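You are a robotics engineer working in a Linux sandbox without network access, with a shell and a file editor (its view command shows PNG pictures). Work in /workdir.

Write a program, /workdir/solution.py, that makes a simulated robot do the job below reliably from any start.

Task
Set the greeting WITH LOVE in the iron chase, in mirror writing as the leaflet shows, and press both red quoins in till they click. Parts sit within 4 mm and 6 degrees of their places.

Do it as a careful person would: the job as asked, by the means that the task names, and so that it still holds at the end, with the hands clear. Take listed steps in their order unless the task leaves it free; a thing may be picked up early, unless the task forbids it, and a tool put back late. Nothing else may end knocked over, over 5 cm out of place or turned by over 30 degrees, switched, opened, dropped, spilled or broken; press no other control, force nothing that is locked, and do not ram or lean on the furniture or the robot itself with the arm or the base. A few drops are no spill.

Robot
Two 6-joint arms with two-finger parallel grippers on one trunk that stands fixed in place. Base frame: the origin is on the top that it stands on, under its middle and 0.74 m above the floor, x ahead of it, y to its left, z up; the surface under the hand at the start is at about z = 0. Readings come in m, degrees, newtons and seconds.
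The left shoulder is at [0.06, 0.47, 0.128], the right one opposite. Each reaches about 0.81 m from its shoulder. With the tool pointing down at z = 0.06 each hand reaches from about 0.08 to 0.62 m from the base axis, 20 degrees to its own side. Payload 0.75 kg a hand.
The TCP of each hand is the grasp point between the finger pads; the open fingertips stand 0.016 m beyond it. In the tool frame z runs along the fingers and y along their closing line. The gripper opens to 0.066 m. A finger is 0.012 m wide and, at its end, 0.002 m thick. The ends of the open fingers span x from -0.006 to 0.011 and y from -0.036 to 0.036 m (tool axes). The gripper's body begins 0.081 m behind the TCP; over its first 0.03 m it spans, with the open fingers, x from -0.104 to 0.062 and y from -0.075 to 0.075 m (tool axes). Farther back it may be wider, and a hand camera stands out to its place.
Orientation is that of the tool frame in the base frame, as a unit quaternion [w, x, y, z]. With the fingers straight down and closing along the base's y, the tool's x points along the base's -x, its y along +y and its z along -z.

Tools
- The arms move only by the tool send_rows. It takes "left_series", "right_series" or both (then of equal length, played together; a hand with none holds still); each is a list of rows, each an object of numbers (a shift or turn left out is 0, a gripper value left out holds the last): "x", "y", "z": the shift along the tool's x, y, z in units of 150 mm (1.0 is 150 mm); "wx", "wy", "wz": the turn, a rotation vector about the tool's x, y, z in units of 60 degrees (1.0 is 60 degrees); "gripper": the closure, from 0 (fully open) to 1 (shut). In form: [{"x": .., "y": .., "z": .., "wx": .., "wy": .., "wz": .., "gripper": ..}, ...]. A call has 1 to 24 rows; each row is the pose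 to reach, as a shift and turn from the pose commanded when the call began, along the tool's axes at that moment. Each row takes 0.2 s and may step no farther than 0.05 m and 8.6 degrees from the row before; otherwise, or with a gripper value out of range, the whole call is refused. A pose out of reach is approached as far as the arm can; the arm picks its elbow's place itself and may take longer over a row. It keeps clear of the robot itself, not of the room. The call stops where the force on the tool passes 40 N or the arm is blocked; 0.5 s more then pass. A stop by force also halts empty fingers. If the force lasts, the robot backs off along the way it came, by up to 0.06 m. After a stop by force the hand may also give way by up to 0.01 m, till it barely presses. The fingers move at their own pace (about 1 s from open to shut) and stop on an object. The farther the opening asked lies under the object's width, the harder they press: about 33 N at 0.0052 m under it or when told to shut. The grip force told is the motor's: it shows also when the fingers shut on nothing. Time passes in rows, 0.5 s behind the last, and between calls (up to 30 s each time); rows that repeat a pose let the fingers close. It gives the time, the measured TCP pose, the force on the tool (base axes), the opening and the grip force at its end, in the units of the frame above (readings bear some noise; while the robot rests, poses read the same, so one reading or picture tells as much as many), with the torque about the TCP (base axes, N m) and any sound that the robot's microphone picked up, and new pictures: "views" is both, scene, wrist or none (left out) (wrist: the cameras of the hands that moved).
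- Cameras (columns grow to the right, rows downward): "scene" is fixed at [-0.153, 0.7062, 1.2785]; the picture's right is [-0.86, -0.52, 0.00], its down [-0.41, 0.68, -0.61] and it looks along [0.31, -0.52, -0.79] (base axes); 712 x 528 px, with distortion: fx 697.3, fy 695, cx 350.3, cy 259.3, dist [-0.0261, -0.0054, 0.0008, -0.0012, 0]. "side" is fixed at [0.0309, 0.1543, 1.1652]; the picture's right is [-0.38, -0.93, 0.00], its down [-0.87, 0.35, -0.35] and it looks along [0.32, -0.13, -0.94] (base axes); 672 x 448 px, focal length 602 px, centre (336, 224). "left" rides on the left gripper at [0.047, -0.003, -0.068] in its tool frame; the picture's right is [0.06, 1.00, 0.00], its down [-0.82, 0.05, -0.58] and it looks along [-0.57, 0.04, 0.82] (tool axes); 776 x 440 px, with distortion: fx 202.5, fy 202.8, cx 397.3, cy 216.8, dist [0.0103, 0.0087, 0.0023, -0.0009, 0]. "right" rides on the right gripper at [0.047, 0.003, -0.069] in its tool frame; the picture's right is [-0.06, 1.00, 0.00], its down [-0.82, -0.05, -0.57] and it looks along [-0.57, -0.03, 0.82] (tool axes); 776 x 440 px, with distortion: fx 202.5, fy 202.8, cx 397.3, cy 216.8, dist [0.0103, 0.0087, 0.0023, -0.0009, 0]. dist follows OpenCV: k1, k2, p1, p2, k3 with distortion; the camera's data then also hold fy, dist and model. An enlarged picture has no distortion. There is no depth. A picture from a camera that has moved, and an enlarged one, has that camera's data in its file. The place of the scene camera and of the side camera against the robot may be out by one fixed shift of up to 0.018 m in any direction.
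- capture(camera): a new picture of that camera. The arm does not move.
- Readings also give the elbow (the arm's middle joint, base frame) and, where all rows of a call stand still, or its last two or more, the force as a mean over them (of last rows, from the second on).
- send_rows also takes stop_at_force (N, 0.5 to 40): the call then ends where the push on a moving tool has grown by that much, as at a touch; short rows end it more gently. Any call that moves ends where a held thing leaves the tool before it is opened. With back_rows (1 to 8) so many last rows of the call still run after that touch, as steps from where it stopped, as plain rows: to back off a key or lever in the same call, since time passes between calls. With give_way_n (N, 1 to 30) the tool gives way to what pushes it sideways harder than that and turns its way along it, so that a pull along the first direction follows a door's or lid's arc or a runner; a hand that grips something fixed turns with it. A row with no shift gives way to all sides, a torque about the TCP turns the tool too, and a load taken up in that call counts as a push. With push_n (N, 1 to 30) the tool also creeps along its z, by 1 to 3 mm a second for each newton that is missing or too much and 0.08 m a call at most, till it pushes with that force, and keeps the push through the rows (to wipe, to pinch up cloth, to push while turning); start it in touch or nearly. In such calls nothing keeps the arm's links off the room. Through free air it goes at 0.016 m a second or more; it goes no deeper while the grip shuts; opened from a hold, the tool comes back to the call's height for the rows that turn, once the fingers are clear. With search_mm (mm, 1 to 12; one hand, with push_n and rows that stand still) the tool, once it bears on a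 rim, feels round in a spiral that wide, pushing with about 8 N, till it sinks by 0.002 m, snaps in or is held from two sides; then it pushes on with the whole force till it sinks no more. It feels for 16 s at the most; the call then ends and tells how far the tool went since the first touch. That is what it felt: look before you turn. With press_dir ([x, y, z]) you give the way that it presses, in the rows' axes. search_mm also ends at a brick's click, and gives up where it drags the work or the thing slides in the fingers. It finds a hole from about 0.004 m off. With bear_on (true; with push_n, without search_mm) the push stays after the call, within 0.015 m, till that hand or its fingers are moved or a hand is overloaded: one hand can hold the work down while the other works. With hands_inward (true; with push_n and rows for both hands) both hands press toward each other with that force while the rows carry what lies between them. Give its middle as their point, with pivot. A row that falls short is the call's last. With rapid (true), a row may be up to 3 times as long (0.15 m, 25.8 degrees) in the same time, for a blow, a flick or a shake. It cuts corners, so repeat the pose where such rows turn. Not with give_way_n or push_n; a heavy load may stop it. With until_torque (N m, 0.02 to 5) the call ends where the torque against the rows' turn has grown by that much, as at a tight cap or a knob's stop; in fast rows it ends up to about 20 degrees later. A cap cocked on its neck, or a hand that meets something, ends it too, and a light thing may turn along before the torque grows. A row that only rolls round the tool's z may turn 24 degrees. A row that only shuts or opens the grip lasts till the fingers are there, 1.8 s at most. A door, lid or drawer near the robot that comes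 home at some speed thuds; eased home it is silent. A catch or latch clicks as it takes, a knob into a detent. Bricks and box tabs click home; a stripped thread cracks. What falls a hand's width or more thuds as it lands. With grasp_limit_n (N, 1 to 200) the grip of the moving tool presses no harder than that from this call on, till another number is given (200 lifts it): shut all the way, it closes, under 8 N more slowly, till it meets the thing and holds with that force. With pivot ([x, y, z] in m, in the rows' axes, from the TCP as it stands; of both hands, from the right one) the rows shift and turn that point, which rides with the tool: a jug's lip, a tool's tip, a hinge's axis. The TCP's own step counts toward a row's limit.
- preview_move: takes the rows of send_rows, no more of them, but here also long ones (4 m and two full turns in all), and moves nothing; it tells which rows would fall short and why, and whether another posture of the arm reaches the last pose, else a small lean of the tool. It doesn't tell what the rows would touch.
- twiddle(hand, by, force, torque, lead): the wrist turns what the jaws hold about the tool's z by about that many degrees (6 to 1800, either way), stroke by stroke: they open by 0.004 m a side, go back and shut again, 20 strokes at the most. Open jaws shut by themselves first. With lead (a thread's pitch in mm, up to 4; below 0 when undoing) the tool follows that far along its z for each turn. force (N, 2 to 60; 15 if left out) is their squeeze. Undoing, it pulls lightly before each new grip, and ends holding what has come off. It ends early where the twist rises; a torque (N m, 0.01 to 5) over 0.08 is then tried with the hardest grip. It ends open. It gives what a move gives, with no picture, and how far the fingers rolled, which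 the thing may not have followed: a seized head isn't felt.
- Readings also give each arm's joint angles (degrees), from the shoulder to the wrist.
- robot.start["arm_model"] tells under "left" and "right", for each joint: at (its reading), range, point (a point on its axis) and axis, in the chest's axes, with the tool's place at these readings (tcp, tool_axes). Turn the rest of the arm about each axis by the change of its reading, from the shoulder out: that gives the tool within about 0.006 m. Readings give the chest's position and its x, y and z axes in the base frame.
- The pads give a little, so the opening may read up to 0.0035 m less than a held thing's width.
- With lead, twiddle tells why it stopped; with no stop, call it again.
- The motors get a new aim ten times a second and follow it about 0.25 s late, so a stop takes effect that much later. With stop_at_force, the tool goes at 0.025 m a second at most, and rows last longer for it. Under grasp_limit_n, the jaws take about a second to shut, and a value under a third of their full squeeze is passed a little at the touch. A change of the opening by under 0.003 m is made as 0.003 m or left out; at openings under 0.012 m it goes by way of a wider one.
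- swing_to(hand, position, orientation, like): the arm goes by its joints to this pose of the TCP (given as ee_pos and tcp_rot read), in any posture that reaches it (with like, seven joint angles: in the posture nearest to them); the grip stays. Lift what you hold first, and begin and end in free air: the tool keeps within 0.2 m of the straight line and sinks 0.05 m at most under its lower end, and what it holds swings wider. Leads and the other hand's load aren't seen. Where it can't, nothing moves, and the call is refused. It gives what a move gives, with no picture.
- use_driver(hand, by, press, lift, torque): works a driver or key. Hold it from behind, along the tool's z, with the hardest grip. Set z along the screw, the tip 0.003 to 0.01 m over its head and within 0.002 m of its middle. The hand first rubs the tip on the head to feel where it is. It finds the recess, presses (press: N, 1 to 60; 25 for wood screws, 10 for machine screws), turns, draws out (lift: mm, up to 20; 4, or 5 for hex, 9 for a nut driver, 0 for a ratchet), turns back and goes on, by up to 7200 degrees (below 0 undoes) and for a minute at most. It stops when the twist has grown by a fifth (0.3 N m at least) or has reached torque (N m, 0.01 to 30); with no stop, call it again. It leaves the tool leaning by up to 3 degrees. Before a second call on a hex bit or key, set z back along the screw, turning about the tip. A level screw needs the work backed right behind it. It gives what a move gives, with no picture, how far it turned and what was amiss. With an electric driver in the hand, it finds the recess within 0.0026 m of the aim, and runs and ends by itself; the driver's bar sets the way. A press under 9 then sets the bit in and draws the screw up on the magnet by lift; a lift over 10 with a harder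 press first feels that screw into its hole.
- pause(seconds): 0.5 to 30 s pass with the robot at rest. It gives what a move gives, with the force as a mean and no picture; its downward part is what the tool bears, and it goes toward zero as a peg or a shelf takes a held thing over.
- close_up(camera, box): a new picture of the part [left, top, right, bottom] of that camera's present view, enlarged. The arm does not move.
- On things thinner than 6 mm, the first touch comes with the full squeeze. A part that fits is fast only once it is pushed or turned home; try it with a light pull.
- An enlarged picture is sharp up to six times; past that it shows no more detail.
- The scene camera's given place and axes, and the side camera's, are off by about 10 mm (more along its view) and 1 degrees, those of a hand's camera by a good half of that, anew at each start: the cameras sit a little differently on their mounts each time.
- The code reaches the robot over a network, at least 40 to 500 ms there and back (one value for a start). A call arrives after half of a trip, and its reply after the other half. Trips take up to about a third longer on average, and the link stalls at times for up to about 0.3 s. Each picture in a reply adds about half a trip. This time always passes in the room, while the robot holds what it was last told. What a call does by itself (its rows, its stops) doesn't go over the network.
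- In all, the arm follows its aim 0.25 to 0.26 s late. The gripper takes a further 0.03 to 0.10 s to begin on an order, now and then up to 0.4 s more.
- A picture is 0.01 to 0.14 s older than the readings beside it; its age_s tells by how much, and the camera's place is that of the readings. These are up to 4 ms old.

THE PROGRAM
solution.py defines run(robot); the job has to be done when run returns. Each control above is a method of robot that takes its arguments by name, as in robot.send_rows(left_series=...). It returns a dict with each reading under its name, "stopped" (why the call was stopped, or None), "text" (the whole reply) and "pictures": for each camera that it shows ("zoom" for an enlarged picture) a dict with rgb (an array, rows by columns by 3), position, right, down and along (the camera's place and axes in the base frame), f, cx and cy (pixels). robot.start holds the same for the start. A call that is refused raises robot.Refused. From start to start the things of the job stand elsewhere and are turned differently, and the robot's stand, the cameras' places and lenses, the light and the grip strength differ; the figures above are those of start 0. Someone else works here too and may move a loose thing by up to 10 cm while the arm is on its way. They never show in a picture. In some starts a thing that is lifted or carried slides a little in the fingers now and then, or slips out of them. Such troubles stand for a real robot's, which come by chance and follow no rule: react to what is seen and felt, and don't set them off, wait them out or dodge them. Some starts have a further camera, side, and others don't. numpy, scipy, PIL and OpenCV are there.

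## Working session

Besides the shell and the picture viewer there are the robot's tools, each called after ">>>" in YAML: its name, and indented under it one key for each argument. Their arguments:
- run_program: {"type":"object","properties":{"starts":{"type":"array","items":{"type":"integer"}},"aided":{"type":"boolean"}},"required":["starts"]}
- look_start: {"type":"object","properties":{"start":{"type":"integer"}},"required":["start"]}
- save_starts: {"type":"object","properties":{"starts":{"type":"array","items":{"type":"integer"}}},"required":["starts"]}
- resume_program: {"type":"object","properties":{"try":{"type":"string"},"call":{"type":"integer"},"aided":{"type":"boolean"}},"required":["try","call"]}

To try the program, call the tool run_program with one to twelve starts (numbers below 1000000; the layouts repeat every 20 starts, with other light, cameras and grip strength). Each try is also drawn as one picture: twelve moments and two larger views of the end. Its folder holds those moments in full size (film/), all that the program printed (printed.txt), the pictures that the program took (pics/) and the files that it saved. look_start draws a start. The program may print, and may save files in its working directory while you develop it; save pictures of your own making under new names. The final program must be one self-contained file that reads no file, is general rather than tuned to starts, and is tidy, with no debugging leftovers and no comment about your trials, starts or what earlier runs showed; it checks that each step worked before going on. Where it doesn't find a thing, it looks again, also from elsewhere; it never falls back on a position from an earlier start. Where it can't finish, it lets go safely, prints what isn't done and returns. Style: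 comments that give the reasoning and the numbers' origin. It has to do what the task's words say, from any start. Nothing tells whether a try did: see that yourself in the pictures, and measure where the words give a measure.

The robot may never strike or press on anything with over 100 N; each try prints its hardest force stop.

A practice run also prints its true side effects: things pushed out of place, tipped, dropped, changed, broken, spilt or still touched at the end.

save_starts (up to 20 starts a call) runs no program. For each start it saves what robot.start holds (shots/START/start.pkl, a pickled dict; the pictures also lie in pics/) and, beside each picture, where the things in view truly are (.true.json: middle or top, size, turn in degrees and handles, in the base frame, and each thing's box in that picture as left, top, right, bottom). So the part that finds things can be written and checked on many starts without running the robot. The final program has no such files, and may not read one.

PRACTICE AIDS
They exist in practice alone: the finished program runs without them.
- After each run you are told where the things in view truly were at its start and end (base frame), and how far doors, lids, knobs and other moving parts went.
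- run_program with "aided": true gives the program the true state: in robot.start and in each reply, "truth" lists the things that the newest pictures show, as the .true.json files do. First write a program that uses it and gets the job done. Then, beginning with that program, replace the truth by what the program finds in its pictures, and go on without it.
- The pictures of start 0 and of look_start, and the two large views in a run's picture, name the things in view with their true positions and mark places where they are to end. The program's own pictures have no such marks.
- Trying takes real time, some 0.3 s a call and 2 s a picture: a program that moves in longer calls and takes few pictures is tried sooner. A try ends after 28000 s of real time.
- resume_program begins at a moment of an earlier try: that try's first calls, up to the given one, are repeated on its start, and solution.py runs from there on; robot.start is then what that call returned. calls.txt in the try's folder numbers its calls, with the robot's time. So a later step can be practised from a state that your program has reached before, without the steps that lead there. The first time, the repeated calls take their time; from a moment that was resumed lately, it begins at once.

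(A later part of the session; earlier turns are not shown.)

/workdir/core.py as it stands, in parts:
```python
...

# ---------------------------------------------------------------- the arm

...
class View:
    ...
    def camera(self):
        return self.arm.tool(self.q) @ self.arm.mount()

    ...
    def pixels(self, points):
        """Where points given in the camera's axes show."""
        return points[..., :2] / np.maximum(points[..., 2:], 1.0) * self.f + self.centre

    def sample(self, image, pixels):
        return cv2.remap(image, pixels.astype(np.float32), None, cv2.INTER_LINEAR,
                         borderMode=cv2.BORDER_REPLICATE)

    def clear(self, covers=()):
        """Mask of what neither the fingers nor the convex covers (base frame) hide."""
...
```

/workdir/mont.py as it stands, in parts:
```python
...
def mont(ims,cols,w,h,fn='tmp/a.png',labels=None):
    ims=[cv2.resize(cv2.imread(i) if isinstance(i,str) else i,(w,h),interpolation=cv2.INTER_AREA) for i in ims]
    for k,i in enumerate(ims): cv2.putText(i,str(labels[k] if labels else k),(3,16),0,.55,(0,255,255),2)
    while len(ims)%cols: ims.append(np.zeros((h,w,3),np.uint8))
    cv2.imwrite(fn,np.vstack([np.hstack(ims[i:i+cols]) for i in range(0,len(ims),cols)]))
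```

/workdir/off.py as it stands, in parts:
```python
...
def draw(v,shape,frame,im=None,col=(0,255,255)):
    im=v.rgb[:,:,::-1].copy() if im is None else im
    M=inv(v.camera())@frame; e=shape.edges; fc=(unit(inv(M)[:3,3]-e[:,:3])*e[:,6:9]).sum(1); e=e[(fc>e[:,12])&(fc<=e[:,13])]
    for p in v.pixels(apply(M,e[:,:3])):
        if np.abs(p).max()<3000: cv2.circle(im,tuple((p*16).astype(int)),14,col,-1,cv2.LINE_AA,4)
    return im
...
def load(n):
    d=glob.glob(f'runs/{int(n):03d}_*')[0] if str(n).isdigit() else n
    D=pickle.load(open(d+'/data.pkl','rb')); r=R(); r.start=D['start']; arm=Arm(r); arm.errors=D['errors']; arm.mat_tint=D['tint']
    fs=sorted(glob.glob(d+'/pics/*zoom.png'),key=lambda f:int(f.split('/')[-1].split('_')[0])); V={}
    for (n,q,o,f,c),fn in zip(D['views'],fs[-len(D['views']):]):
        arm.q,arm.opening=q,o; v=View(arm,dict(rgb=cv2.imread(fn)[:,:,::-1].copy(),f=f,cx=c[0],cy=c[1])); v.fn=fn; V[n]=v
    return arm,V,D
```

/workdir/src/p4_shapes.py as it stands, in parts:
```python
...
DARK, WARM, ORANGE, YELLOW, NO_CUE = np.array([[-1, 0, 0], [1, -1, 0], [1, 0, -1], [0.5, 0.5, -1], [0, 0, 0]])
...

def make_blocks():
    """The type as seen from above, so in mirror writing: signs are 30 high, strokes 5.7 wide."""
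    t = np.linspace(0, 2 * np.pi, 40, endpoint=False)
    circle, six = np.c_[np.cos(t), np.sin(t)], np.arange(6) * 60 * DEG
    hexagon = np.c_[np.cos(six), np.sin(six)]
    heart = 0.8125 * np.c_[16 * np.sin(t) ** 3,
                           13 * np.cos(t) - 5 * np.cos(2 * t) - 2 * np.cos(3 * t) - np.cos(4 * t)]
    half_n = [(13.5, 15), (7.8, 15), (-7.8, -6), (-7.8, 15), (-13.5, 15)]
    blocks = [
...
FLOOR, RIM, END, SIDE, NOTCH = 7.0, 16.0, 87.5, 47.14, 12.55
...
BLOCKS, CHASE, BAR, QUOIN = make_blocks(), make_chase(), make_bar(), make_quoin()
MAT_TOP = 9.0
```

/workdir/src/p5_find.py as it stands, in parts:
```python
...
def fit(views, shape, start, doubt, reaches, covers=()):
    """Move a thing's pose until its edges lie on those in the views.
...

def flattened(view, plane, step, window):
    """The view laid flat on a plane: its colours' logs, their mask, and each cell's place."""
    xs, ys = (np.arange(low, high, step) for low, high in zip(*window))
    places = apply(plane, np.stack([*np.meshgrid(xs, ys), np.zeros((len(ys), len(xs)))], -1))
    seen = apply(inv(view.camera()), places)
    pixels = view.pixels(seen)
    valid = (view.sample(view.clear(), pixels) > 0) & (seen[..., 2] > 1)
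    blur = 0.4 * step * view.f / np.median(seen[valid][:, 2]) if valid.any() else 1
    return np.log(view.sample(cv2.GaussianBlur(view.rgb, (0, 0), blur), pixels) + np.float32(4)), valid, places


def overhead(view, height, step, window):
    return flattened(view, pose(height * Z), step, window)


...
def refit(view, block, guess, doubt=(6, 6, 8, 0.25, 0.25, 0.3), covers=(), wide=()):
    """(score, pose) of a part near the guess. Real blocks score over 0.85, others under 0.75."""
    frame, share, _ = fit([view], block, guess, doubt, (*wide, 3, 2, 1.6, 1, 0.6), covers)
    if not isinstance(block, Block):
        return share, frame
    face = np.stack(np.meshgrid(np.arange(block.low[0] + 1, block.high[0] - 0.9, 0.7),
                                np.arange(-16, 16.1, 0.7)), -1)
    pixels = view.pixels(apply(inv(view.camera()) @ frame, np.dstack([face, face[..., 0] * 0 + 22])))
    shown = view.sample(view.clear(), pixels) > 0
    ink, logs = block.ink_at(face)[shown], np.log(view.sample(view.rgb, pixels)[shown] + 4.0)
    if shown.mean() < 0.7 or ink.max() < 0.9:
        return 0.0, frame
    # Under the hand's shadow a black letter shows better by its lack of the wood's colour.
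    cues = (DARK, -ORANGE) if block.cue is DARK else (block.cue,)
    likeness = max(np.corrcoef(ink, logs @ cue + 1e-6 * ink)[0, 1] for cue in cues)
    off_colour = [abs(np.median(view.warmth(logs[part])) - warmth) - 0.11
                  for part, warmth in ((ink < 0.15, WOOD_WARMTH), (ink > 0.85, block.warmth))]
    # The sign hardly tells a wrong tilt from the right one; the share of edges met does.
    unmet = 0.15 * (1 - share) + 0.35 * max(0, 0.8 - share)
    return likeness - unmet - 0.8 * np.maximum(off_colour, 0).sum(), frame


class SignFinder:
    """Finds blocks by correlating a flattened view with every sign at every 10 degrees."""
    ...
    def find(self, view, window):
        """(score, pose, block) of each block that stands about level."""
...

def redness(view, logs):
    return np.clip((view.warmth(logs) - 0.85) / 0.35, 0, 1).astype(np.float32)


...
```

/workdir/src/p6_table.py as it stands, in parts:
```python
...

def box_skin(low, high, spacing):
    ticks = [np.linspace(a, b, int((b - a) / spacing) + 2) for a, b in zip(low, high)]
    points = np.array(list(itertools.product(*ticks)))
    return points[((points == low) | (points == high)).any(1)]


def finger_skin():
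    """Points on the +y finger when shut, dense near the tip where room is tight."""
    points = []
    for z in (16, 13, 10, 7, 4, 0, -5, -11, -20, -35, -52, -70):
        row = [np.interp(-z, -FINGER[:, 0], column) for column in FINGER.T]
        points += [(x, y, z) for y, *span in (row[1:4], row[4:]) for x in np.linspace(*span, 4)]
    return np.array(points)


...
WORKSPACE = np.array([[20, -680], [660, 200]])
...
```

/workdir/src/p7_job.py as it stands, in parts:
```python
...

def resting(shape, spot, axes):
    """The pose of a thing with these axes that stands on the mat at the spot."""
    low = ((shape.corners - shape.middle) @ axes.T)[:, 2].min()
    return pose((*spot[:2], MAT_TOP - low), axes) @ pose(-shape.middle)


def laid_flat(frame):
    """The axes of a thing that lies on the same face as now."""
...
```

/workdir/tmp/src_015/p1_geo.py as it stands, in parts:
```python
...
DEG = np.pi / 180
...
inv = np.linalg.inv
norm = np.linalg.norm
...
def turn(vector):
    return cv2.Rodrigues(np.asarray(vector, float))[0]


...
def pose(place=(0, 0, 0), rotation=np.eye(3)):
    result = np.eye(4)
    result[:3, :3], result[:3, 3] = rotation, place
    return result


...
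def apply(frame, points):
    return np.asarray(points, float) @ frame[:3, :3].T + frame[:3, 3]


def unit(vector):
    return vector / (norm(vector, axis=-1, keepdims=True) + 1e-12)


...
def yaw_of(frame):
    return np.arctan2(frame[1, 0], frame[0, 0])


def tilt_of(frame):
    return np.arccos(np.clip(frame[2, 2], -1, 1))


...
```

```bash
cd /workdir && cat runs/022_start7/log.txt | cut -c1-200
```

```text
[6] (-15, 0) 174+17 144+4 174+17 149+7 174+17 155+4
[6] (-15, 30) 174+7 165+5 174+7 165+4 174+7 160+6
[6] (-15, 60) 174+28 175+21 174+28 175+6 174+28 159+8
[6] (-15, 90) 174+38 174+19 174+38 169+3 174+38 159+5
[6] (-15, 120) 174+38 175+26 174+38 175+9 174+38 164+4
[6] (-15, 150) 174+17 174+11 174+17 174+11 174+17 174+11
[6] (-15, -60) 174+32 175+23 174+32 175+6 174+32 159+7
[6] (-15, -90) 174+38 174+20 174+38 169+3 174+38 159+5
[6] (0, 0) 124+8 125+4 135+5 129+8 135+7 135+5
[6] (0, 30) 149+4 145+8 149+3 145+7 144+5 145+4
[6] (0, 60) 174+6 175+4 159+3 155+7 144+6 145+5
[6] (0, 90) 169+7 169+5 150+8 149+6 139+3 135+7
[6] (0, 120) 174+10 175+9 160+6 160+4 144+7 145+5
[6] (0, 150) 159+6 160+3 155+7 155+5 149+7 149+4
[6] (0, -60) 174+7 175+6 159+4 155+7 144+6 145+4
[6] (0, -90) 170+7 169+3 149+8 150+5 139+3 135+6
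[6] (15, 0) 110+4 110+6 114+8 114+8 120+4 120+3
[6] (15, 30) 130+6 124+8 130+6 124+6 125+8 124+4
[6] (15, 60) 154+5 150+6 140+6 134+7 130+4 124+6
[6] (15, 90) 154+4 154+4 134+5 135+5 119+6 119+6
[6] (15, 120) 160+4 155+8 139+7 139+7 130+5 130+4
[6] (15, 150) 140+6 139+5 134+8 134+7 130+8 129+6
[6] (15, -60) 155+7 154+3 139+6 139+3 130+3 124+6
[6] (15, -90) 154+4 154+3 134+5 135+5 119+6 119+6
[6] (30, 0) 104+3 109+3 110+4 115+5 110+5 115+5
[6] (30, 30) 120+6 125+6 114+8 120+5 114+3 115+5
[6] (30, 60) 140+3 139+5 125+5 124+5 115+3 115+5
[6] (30, 90) 139+7 145+4 124+3 124+5 110+6 110+8
[6] (30, 120) 140+6 139+7 125+6 125+6 114+5 115+5
[6] (30, 150) 125+7 129+4 120+8 120+8 114+7 115+7
[6] (30, -60) 140+5 139+7 125+5 124+6 115+3 115+4
[6] (30, -90) 140+7 145+4 124+3 124+5 109+6 110+8
[6] (45, 0) 100* 105+5 100+8 109+7 104+3 109+7
[6] (45, 30) 114+7 120+7 110+7 120+4 105+7 109+7
[6] (45, 60) 135+5 135+5 119+4 124+4 105+8 109+7
[6] (45, 90) 139+3 140+3 120+3 125+3 104+5 110+4
[6] (45, 120) 134+7 135+7 120+4 125+5 110+4 110+7
[6] (45, 150) 120+6 125+6 114+6 119+5 109+5 110+8
[6] (45, -60) 135+6 134+6 119+4 124+5 105+8 109+7
[6] (45, -90) 139+3 139+3 120+3 125+3 104+5 110+4
[6] (60, 0) 99* 99+8 99* 104+8 99* 110+3
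[6] (60, 30) 110+8 114+7 104+7 120+3 99+5 110+5
[6] (60, 60) 125+8 124+8 109+8 120+7 99+6 110+4
[6] (60, 90) 130+6 129+6 109+8 120+6 100* 104+5
[6] (60, 120) 130+5 129+5 115+4 120+7 99+6 110+4
[6] (60, 150) 114+7 120+6 110+5 120+4 105+3 109+5
[6] (60, -60) 130+5 130+5 114+3 120+7 99+6 110+3
[6] (60, -90) 130+6 130+6 114+3 120+6 100* 105+5
```

```bash
cd /workdir && cp -r src tmp/src_022 && python - <<'EOF'
import re
def sub(fn,a,b,cnt=1):
    s=open(fn).read(); assert s.count(a)>=1,(fn,a); assert cnt!=1 or s.count(a)==1,(fn,a,s.count(a)); open(fn,'w').write(s.replace(a,b))
sub('src/p4_shapes.py','''def make_blocks():''','''class Bare(Shape):
    """A block's wooden body alone, as seen from an eye (in its axes) that can't read the sign."""

    def __init__(self, block, eye):
        super().__init__(block.name, block.size - 2 * Z)
        for (along, first, second), a, b in itertools.product(((X, Y, Z), (Y, Z, X), (Z, X, Y)), (-1, 1), (-1, 1)):
            centre = self.middle + (a * first + b * second) * self.size / 2
            hidden = [normal for normal in (a * first, b * second) if unit(eye - centre) @ normal < 0.03]
            if len(hidden) < 2:
                outward, cue = (hidden[0], ORANGE) if hidden else (first, NO_CUE)
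                end = self.size @ along / 2 - 1.5
                self.edges = np.r_[self.edges, [np.r_[centre + t * along, along, outward, cue, -1, 1]
                                                for t in np.linspace(-end, end, int(end))]]


def make_blocks():''')
sub('src/p4_shapes.py','''MAT_TOP = 9.0
''','''MAT_TOP = 9.0


def resting(shape, spot, axes, ground=MAT_TOP):
    """The pose of a thing with these axes that rests on the ground at the spot."""
    low = ((shape.corners - shape.middle) @ axes.T)[:, 2].min()
    return pose((*spot[:2], ground - low), axes) @ pose(-shape.middle)

''')
sub('src/p7_job.py','''def resting(shape, spot, axes):
    """The pose of a thing with these axes that stands on the mat at the spot."""
    low = ((shape.corners - shape.middle) @ axes.T)[:, 2].min()
    return pose((*spot[:2], MAT_TOP - low), axes) @ pose(-shape.middle)


''','')
sub('src/p5_find.py','''    frame, share, _ = fit([view], block, guess, doubt, (*wide, 3, 2, 1.6, 1, 0.6), covers)
    if not isinstance(block, Block):
''','''    eye = apply(inv(guess), view.camera()[:3, 3])
    if isinstance(block, Block) and unit(eye - 22 * Z)[2] < 0.3:
        block = Bare(block, eye)
    frame, share, _ = fit([view], block, guess, doubt, (*wide, 3, 2, 1.6, 1, 0.6), covers)
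    if not isinstance(block, Block):
''')
sub('src/p5_find.py','''def redness(view, logs):''','''def wood_spots(view, window, covers):
    """Middles of the block-sized patches, outside the covers, that are more orange than their ground."""
    logs, valid, places = overhead(view, 22, 1.6, window, covers)
    orange = cv2.medianBlur(np.float32(logs @ ORANGE), 5)
    raised = cv2.morphologyEx(orange, cv2.MORPH_TOPHAT, np.ones((45, 45), np.uint8)) * valid
    spots = []
    for least in (0.1, 0.6):        # against the bare table, and against the mat
        count, labels = cv2.connectedComponents(cv2.morphologyEx(np.uint8(raised > least), cv2.MORPH_OPEN, np.ones((7, 7))))
        for patch in (places[labels == k] for k in range(1, count)):
            if 130 < len(patch) < 1500 and all(norm(patch.mean(0) - spot) > 4 for spot in spots):
                spots.append(patch.mean(0))
    return spots


def find_bare(view, spot, block, ground):
    """(score, pose) of a block near the spot that lies face down, or with its sign turned away."""
    eye, fits = view.camera()[:3, 3], []
    for attitude, yaw in itertools.product((180 * X, 90 * X, 90 * Y), np.arange(0, 360, 20) * DEG):
        guess = resting(block, spot, turn(yaw * Z) @ turn(attitude * DEG), ground)
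        level = apply(guess, block.middle)[2]
        guess = pose((spot - eye) * (level - spot[2]) / (spot[2] - eye[2]) * (1, 1, 0)) @ guess
        if guess[:3, 2] @ (eye - spot) < 0 and (yaw < np.pi or guess[2, 2] > -0.5):
            fits.append(refit(view, block, guess, (8, 8, 8, 0.2, 0.2, 0.2), wide=(6,)))
    score, frame = refit(view, block, max(fits, key=lambda entry: entry[0])[1], (5, 5, 5, 0.2, 0.2, 0.2))
    # A sign on the upper face would show that this is some other block.
    up = np.round(frame[2, :3] / np.abs(frame[2, :3]).max() * 0.51)
    face = block.middle + block.size * (up / 2 + (1 - np.abs(up)) * box_skin(-0.35 * np.ones(3), 0.35 * np.ones(3), 0.1))
    red = np.log(view.sample(view.rgb, view.pixels(apply(inv(view.camera()) @ frame, face[None])))[..., 1] + 4.0)
    return score * (red.std() < 0.2), frame


def redness(view, logs):''')
sub('src/p5_find.py','''def flattened(view, plane, step, window):''','''def flattened(view, plane, step, window, covers=()):''')
sub('src/p5_find.py','''    valid = (view.sample(view.clear(), pixels) > 0) & (seen[..., 2] > 1)''','''    valid = (view.sample(view.clear(covers), pixels) > 0) & (seen[..., 2] > 1)''')
sub('src/p5_find.py','''def overhead(view, height, step, window):
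    return flattened(view, pose(height * Z), step, window)''','''def overhead(view, height, step, window, covers=()):
    return flattened(view, pose(height * Z), step, window, covers)''')
s=open('src/p6_table.py').read()
a=s.index('def box_skin'); b=s.index('def finger_skin')
blk=s[a:b]; open('src/p6_table.py','w').write(s[:a]+s[b:])
sub('src/p1_geo.py','''# ---------------------------------------------------------------- the arm''',blk+'''# ---------------------------------------------------------------- the arm''') if '- the arm' in open('src/p1_geo.py').read() else open('src/p1_geo.py','a').write(blk)
EOF
tail -12 src/p1_geo.py; ./build.sh; cat > t16.py <<'EOF'
from off import *
arm,V,D=load('runs/020_start4'); ims=[]
sf=SignFinder()
for n in [n for n in V if 131<=n<=260]:
    v=V[n]; t=time.time()
    known=[apply(f,b.corners) for s,f,b in sf.find(v,WORKSPACE)]+[apply(D['chase']@pose((0,0,FLOOR)),BAR.corners)]
    t=time.time(); spots=wood_spots(v,WORKSPACE,known); im=None
    out=[]
    for sp in spots:
        s,f=find_bare(v,sp,BLOCKS['W'],9)
        out.append((np.round(sp[:2]).tolist(),round(float(s),2)))
        if s>0.4:
            print('   ',n,round(s,2),apply(f,BLOCKS['W'].middle),round(yaw_of(f)/DEG),round(tilt_of(f)/DEG))
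            im=draw(v,Bare(BLOCKS['W'],apply(inv(f),v.camera()[:3,3])),f,im)
    print(n,out,round(time.time()-t,1))
    if im is not None: ims.append(im)
mont(ims[:12],3,500,283)
EOF
python t16.py; cat mont.py
```

```text
def corners(low, high):
    return np.array(list(itertools.product(*zip(low, high))), float)


def box_skin(low, high, spacing):
    ticks = [np.linspace(a, b, int((b - a) / spacing) + 2) for a, b in zip(low, high)]
    points = np.array(list(itertools.product(*ticks)))
    return points[((points == low) | (points == high)).any(1)]


    131 0.44 [ 488.07 -270.2    23.44] -1 178
    131 0.7 [ 323.36 -152.53   46.77] -145 87
131 [([562.0, -319.0], 0.0), ([483.0, -274.0], 0.44), ([324.0, -143.0], 0.7), ([381.0, -142.0], 0.0)] 1.4
    135 0.79 [ 239.37 -262.02   33.07] 145 86
135 [([239.0, -258.0], 0.79)] 0.3
    140 1.0 [ 232.68 -264.93   21.29] 108 180
140 [([231.0, -266.0], 1.0), ([184.0, -186.0], 0.0)] 0.7
    145 0.92 [ 232.5  -265.06   21.12] 108 179
145 [([485.0, -393.0], 0.0), ([602.0, -380.0], 0.0), ([556.0, -330.0], 0.0), ([321.0, -141.0], 0.0), ([381.0, -142.0], 0.0), ([262.0, 12.0], 0.0), ([240.0, 62.0], 0.0), ([231.0, -265.0], 0.92)] 3.0
    149 0.62 [ 420.53 -507.35   16.46] 59 141
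    149 0.71 [ 625.97 -397.59   20.56] 99 164
    149 0.83 [ 631.58 -374.09   26.29] 46 100
    149 0.63 [ 627.97 -310.51   19.72] 174 166
    149 0.93 [ 233.05 -264.9    21.14] 107 179
    149 0.61 [ 475.72 -272.5    23.81] 1 168
    149 0.48 [ 294.46 -213.8    22.35] 104 172
    149 0.58 [ 175.35 -189.83   26.9 ] 90 78
    149 0.45 [ 464.05 -165.38   33.54] -165 84
    149 0.6 [615.7  -77.98  27.86] 18 96
    149 0.6 [ 489.53 -396.9    29.21] 139 79
149 [([422.0, -506.0], 0.62), ([625.0, -399.0], 0.71), ([643.0, -381.0], 0.83), ([621.0, -311.0], 0.63), ([236.0, -265.0], 0.93), ([476.0, -275.0], 0.61), ([288.0, -218.0], 0.48), ([181.0, -185.0], 0.58), ([471.0, -160.0], 0.45), ([316.0, -141.0], 0.0), ([389.0, -142.0], 0.0), ([213.0, -95.0], 0.0), ([627.0, -76.0], 0.6), ([647.0, -25.0], 0.0), ([309.0, 61.0], 0.35), ([498.0, -397.0], 0.6), ([436.0, -354.0], 0.0), ([485.0, -59.0], 0.0)] 6.8
    154 0.97 [ 232.08 -264.     21.07] 108 179
    154 0.44 [ 482.39 -284.32   27.27] 0 175
    154 0.57 [ 189.35 -171.71   24.44] 88 158
    154 0.7 [ 316.42 -153.17   31.8 ] 34 152
    154 0.6 [ 382.01 -146.9    28.11] 143 151
    154 0.57 [544.6  -18.26  33.62] 112 86
    154 0.54 [251.65 136.15  27.01] -155 98
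    154 0.69 [301.92 136.49  28.38] -94 98
    154 0.49 [349.49 137.97  27.02] 94 84
    154 0.69 [271.77  -8.43  28.96] 111 93
154 [([231.0, -261.0], 0.97), ([480.0, -282.0], 0.44), ([188.0, -175.0], 0.57), ([473.0, -166.0], 0.38), ([320.0, -143.0], 0.7), ([382.0, -143.0], 0.6), ([420.0, -64.0], 0.0), ([554.0, -1.0], 0.57), ([254.0, 150.0], 0.54), ([304.0, 149.0], 0.69), ([353.0, 152.0], 0.49), ([321.0, -149.0], 0.0), ([418.0, -68.0], 0.0), ([490.0, -59.0], 0.0), ([271.0, 4.0], 0.69), ([393.0, 10.0], 0.0), ([434.0, 135.0], 0.0)] 6.3
    158 0.95 [ 230.36 -264.93   19.41] 107 179
    158 0.44 [ 200.54 -159.35   20.66] 155 177
    158 0.51 [251.51  63.35  23.24] -171 91
    158 0.6 [263.56 133.3   30.75] -160 91
    158 0.96 [ 230.33 -264.93   19.36] 107 179
158 [([231.0, -265.0], 0.95), ([203.0, -157.0], 0.44), ([321.0, -142.0], 0.0), ([382.0, -142.0], 0.0), ([246.0, 69.0], 0.51), ([255.0, 145.0], 0.6), ([236.0, -264.0], 0.96)] 2.6
    162 0.51 [ 431.13 -501.51   25.  ] 20 170
    162 0.45 [ 351.91 -477.11   30.93] -17 84
    162 0.47 [ 590.84 -339.53   31.88] 66 77
    162 0.94 [ 232.38 -265.78   20.83] 107 179
    162 0.53 [ 321.25 -134.12   19.98] 89 174
162 [([425.0, -494.0], 0.51), ([353.0, -489.0], 0.45), ([647.0, -433.0], 0.0), ([483.0, -393.0], 0.0), ([604.0, -352.0], 0.47), ([232.0, -268.0], 0.94), ([480.0, -269.0], 0.35), ([322.0, -139.0], 0.53), ([217.0, -94.0], 0.0)] 3.3
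    166 0.68 [ 618.17 -317.07   23.  ] 173 173
    166 0.54 [ 478.29 -273.48   25.8 ] 86 71
    166 0.84 [ 239.83 -260.45   30.48] -122 87
166 [([355.0, -372.0], 0.0), ([564.0, -288.0], 0.0), ([607.0, -315.0], 0.68), ([482.0, -274.0], 0.54), ([239.0, -258.0], 0.84), ([186.0, -191.0], 0.0), ([321.0, -142.0], 0.0), ([381.0, -142.0], 0.0), ([215.0, 68.0], 0.0), ([351.0, -368.0], 0.0)] 3.6
    170 0.99 [ 231.81 -264.71   21.48] 108 179
170 [([412.0, -498.0], 0.39), ([232.0, -263.0], 0.99), ([320.0, -142.0], 0.0)] 1.2
    174 0.44 [ 487.23 -277.46   30.64] -7 82
    174 0.42 [ 482.75 -157.64   26.66] 35 73
    174 0.55 [388.03  61.95  21.48] -28 92
174 [([482.0, -391.0], 0.0), ([561.0, -370.0], 0.0), ([568.0, -273.0], 0.0), ([486.0, -274.0], 0.44), ([566.0, -169.0], 0.0), ([485.0, -158.0], 0.42), ([324.0, -143.0], 0.0), ([381.0, -142.0], 0.0), ([500.0, -62.0], 0.0), ([389.0, 72.0], 0.55), ([495.0, -70.0], 0.0)] 4.2
    178 0.94 [ 233.34 -264.17   20.97] 107 179
    178 0.56 [ 181.03 -177.79   27.05] -66 91
178 [([235.0, -265.0], 0.94), ([184.0, -178.0], 0.56), ([64.0, -46.0], 0.0)] 1.2
    182 0.49 [ 480.56 -279.11   18.24] 0 179
182 [([483.0, -393.0], 0.0), ([594.0, -386.0], 0.0), ([353.0, -376.0], 0.0), ([563.0, -299.0], 0.0), ([484.0, -278.0], 0.49), ([479.0, -162.0], 0.0), ([382.0, -142.0], 0.0), ([485.0, -60.0], 0.0)] 2.8
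    186 0.43 [ 262.27 -497.05   29.08] 70 88
    186 0.94 [ 232.49 -263.77   21.14] 108 179
    186 0.57 [ 59.14 -60.21  29.05] 37 80
186 [([266.0, -500.0], 0.43), ([189.0, -464.0], 0.0), ([167.0, -400.0], 0.0), ([233.0, -262.0], 0.94), ([136.0, -196.0], 0.0), ([191.0, -187.0], 0.0), ([60.0, -52.0], 0.57)] 2.7
    190 0.49 [ 483.26 -155.63   24.26] 1 94
    190 0.72 [ 323.67 -134.59   20.52] 91 170
    190 0.5 [ 380.19 -135.28   29.26] 83 78
    190 0.76 [615.67 -93.67  22.48] 74 169
190 [([482.0, -153.0], 0.49), ([323.0, -139.0], 0.72), ([381.0, -139.0], 0.5), ([611.0, -96.0], 0.76), ([227.0, 74.0], 0.0), ([327.0, 75.0], 0.0)] 2.2
    194 0.66 [ 394.93 -134.84   19.24] 90 175
    194 0.48 [ 480.29 -152.18   29.56] -60 86
    194 0.75 [606.9  -92.9   25.25] 78 156
    194 0.45 [566.67   0.65  28.37] 96 81
    194 0.6 [532.32  69.56  32.11] 179 72
    194 0.56 [492.77 117.19  27.88] -133 96
194 [([573.0, -197.0], 0.0), ([629.0, -201.0], 0.0), ([394.0, -137.0], 0.66), ([485.0, -155.0], 0.48), ([609.0, -93.0], 0.75), ([571.0, 1.0], 0.45), ([538.0, 74.0], 0.6), ([496.0, 124.0], 0.56), ([306.0, 155.0], 0.0), ([355.0, 156.0], 0.34), ([305.0, 175.0], 0.0)] 4.3
    198 0.53 [44.34 58.58 24.6 ] -99 92
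198 [([320.0, -139.0], 0.0), ([262.0, 19.0], 0.0), ([395.0, 18.0], 0.0), ([41.0, 64.0], 0.53), ([209.0, 76.0], 0.0), ([389.0, 17.0], 0.0)] 1.9
    202 0.78 [ 425.35 -582.98   23.03] -27 178
202 [([424.0, -581.0], 0.78)] 0.4
    206 0.48 [ 655.71 -287.03   17.58] -10 173
206 [([652.0, -286.0], 0.48), ([486.0, -159.0], 0.0), ([561.0, -110.0], 0.0), ([632.0, -329.0], 0.0)] 1.5
    210 0.58 [ 453.96 -508.64   28.47] 0 87
    210 0.54 [ 487.12 -282.41   29.28] 162 85
210 [([449.0, -507.0], 0.58), ([482.0, -393.0], 0.0), ([357.0, -377.0], 0.0), ([564.0, -278.0], 0.0), ([484.0, -282.0], 0.54), ([602.0, -229.0], 0.0)] 2.1
214 [([567.0, -286.0], 0.0), ([480.0, -391.0], 0.0), ([645.0, -276.0], 0.0), ([487.0, -279.0], 0.0), ([609.0, -215.0], 0.0), ([383.0, -147.0], 0.0)] 2.2
    218 0.51 [ 307.89 -587.43   28.3 ] -21 85
    218 0.8 [ 271.18 -442.43   33.37] 3 77
    218 0.74 [ 152.69 -404.84   27.74] 19 78
    218 0.51 [ 229.11 -279.25   32.71] 81 86
218 [([310.0, -585.0], 0.51), ([280.0, -443.0], 0.8), ([161.0, -404.0], 0.74), ([231.0, -284.0], 0.51), ([189.0, -477.0], 0.0)] 1.9
    222 0.56 [609.78 -66.75  15.39] -9 152
    222 0.58 [572.9    9.94  22.02] 95 152
222 [([574.0, -189.0], 0.0), ([610.0, -71.0], 0.56), ([576.0, 5.0], 0.58), ([406.0, 18.0], 0.0), ([445.0, 71.0], 0.0), ([540.0, 71.0], 0.0), ([445.0, 146.0], 0.0), ([569.0, 149.0], 0.0), ([651.0, -196.0], 0.0), ([527.0, 145.0], 0.0)] 3.4
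    226 0.45 [536.3   92.21  19.91] 70 169
    226 0.46 [254.27 150.65  32.14] 78 86
    226 0.65 [305.83 156.95  17.14] 94 75
    226 0.57 [351.16 148.82  32.79] -42 77
    226 0.7 [255.57 162.81  22.65] -179 91
226 [([418.0, -61.0], 0.0), ([532.0, 91.0], 0.45), ([256.0, 157.0], 0.46), ([306.0, 157.0], 0.65), ([426.0, 156.0], 0.0), ([515.0, 127.0], 0.0), ([356.0, 157.0], 0.57), ([433.0, 124.0], 0.0), ([257.0, 169.0], 0.7)] 2.8
    230 0.48 [527.72  77.75  28.67] 158 65
    230 0.4 [261.44 156.87  31.74] -115 85
    230 0.43 [305.91 151.42  27.85] 99 95
    230 0.47 [354.1  148.34  19.07] 64 88
    230 0.5 [300.15 159.53  23.35] 93 177
    230 0.58 [353.82 173.96  24.35] 91 84
230 [([626.0, -58.0], 0.0), ([397.0, 29.0], 0.0), ([536.0, 82.0], 0.48), ([258.0, 157.0], 0.4), ([306.0, 156.0], 0.43), ([356.0, 156.0], 0.47), ([442.0, 149.0], 0.0), ([529.0, 148.0], 0.0), ([306.0, 161.0], 0.5), ([356.0, 175.0], 0.58)] 3.2
    237 0.46 [ 517.78 -496.73    3.89] 0 132
237 [([513.0, -507.0], 0.46), ([564.0, -351.0], 0.0), ([484.0, -397.0], 0.0), ([623.0, -290.0], 0.0)] 1.3
    244 0.61 [251.31 148.16  26.13] 89 62
    244 0.44 [300.58 154.95  28.58] 54 75
    244 0.67 [252.68 168.86  14.82] 85 171
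244 [([319.0, -138.0], 0.0), ([255.0, 151.0], 0.61), ([304.0, 158.0], 0.44), ([255.0, 170.0], 0.67)] 1.4
    248 0.49 [610.57 -72.82  28.23] -13 69
    248 0.43 [562.28  -5.65  33.98] -50 84
    248 0.57 [528.76 149.52  15.34] 83 163
248 [([619.0, -72.0], 0.49), ([566.0, -3.0], 0.43), ([452.0, 78.0], 0.0), ([537.0, 77.0], 0.0), ([443.0, 149.0], 0.0), ([529.0, 146.0], 0.57)] 2.1
    252 0.89 [ 231.94 -264.77   21.75] 108 179
    252 0.58 [ 190.46 -187.39   33.46] 134 89
252 [([433.0, -346.0], 0.0), ([232.0, -263.0], 0.89), ([189.0, -178.0], 0.58), ([220.0, 67.0], 0.0), ([430.0, -349.0], 0.0)] 1.6
    256 0.62 [ 475.96 -267.39   30.72] -17 67
    256 0.53 [ 237.83 -262.44   24.58] -73 90
    256 0.52 [ 184.83 -187.31   28.75] -61 95
    256 0.72 [ 475.72 -159.6    29.07] 1 71
    256 0.62 [278.47  72.84  29.47] 177 83
256 [([431.0, -341.0], 0.0), ([483.0, -273.0], 0.62), ([236.0, -257.0], 0.53), ([587.0, -209.0], 0.0), ([187.0, -179.0], 0.52), ([482.0, -155.0], 0.72), ([321.0, -141.0], 0.0), ([382.0, -141.0], 0.0), ([385.0, 14.0], 0.0), ([281.0, 72.0], 0.62)] 3.4
    260 0.65 [ 380.46 -135.81   24.34] 91 84
    260 0.45 [619.55 -70.67  16.45] 81 161
    260 0.67 [543.28  81.69  20.63] -6 167
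    260 0.41 [263.13 155.1   23.73] 177 85
    260 0.52 [304.74 159.56  18.63] 135 175
    260 0.6 [353.08 116.83  26.95] 3 83
    260 0.42 [257.97 169.41  16.73] 3 171
260 [([573.0, -196.0], 0.0), ([629.0, -198.0], 0.0), ([484.0, -155.0], 0.37), ([381.0, -140.0], 0.65), ([615.0, -74.0], 0.45), ([567.0, 32.0], 0.0), ([538.0, 81.0], 0.67), ([256.0, 156.0], 0.41), ([305.0, 156.0], 0.52), ([355.0, 129.0], 0.6), ([442.0, 148.0], 0.0), ([522.0, 128.0], 0.0), ([255.0, 170.0], 0.42)] 4.7
import cv2,numpy as np,sys
def mont(ims,cols,w,h,fn='tmp/a.png',labels=None):
    ims=[cv2.resize(cv2.imread(i) if isinstance(i,str) else i,(w,h),interpolation=cv2.INTER_AREA) for i in ims]
    for k,i in enumerate(ims): cv2.putText(i,str(labels[k] if labels else k),(3,16),0,.55,(0,255,255),2)
    while len(ims)%cols: ims.append(np.zeros((h,w,3),np.uint8))
    cv2.imwrite(fn,np.vstack([np.hstack(ims[i:i+cols]) for i in range(0,len(ims),cols)]))
```

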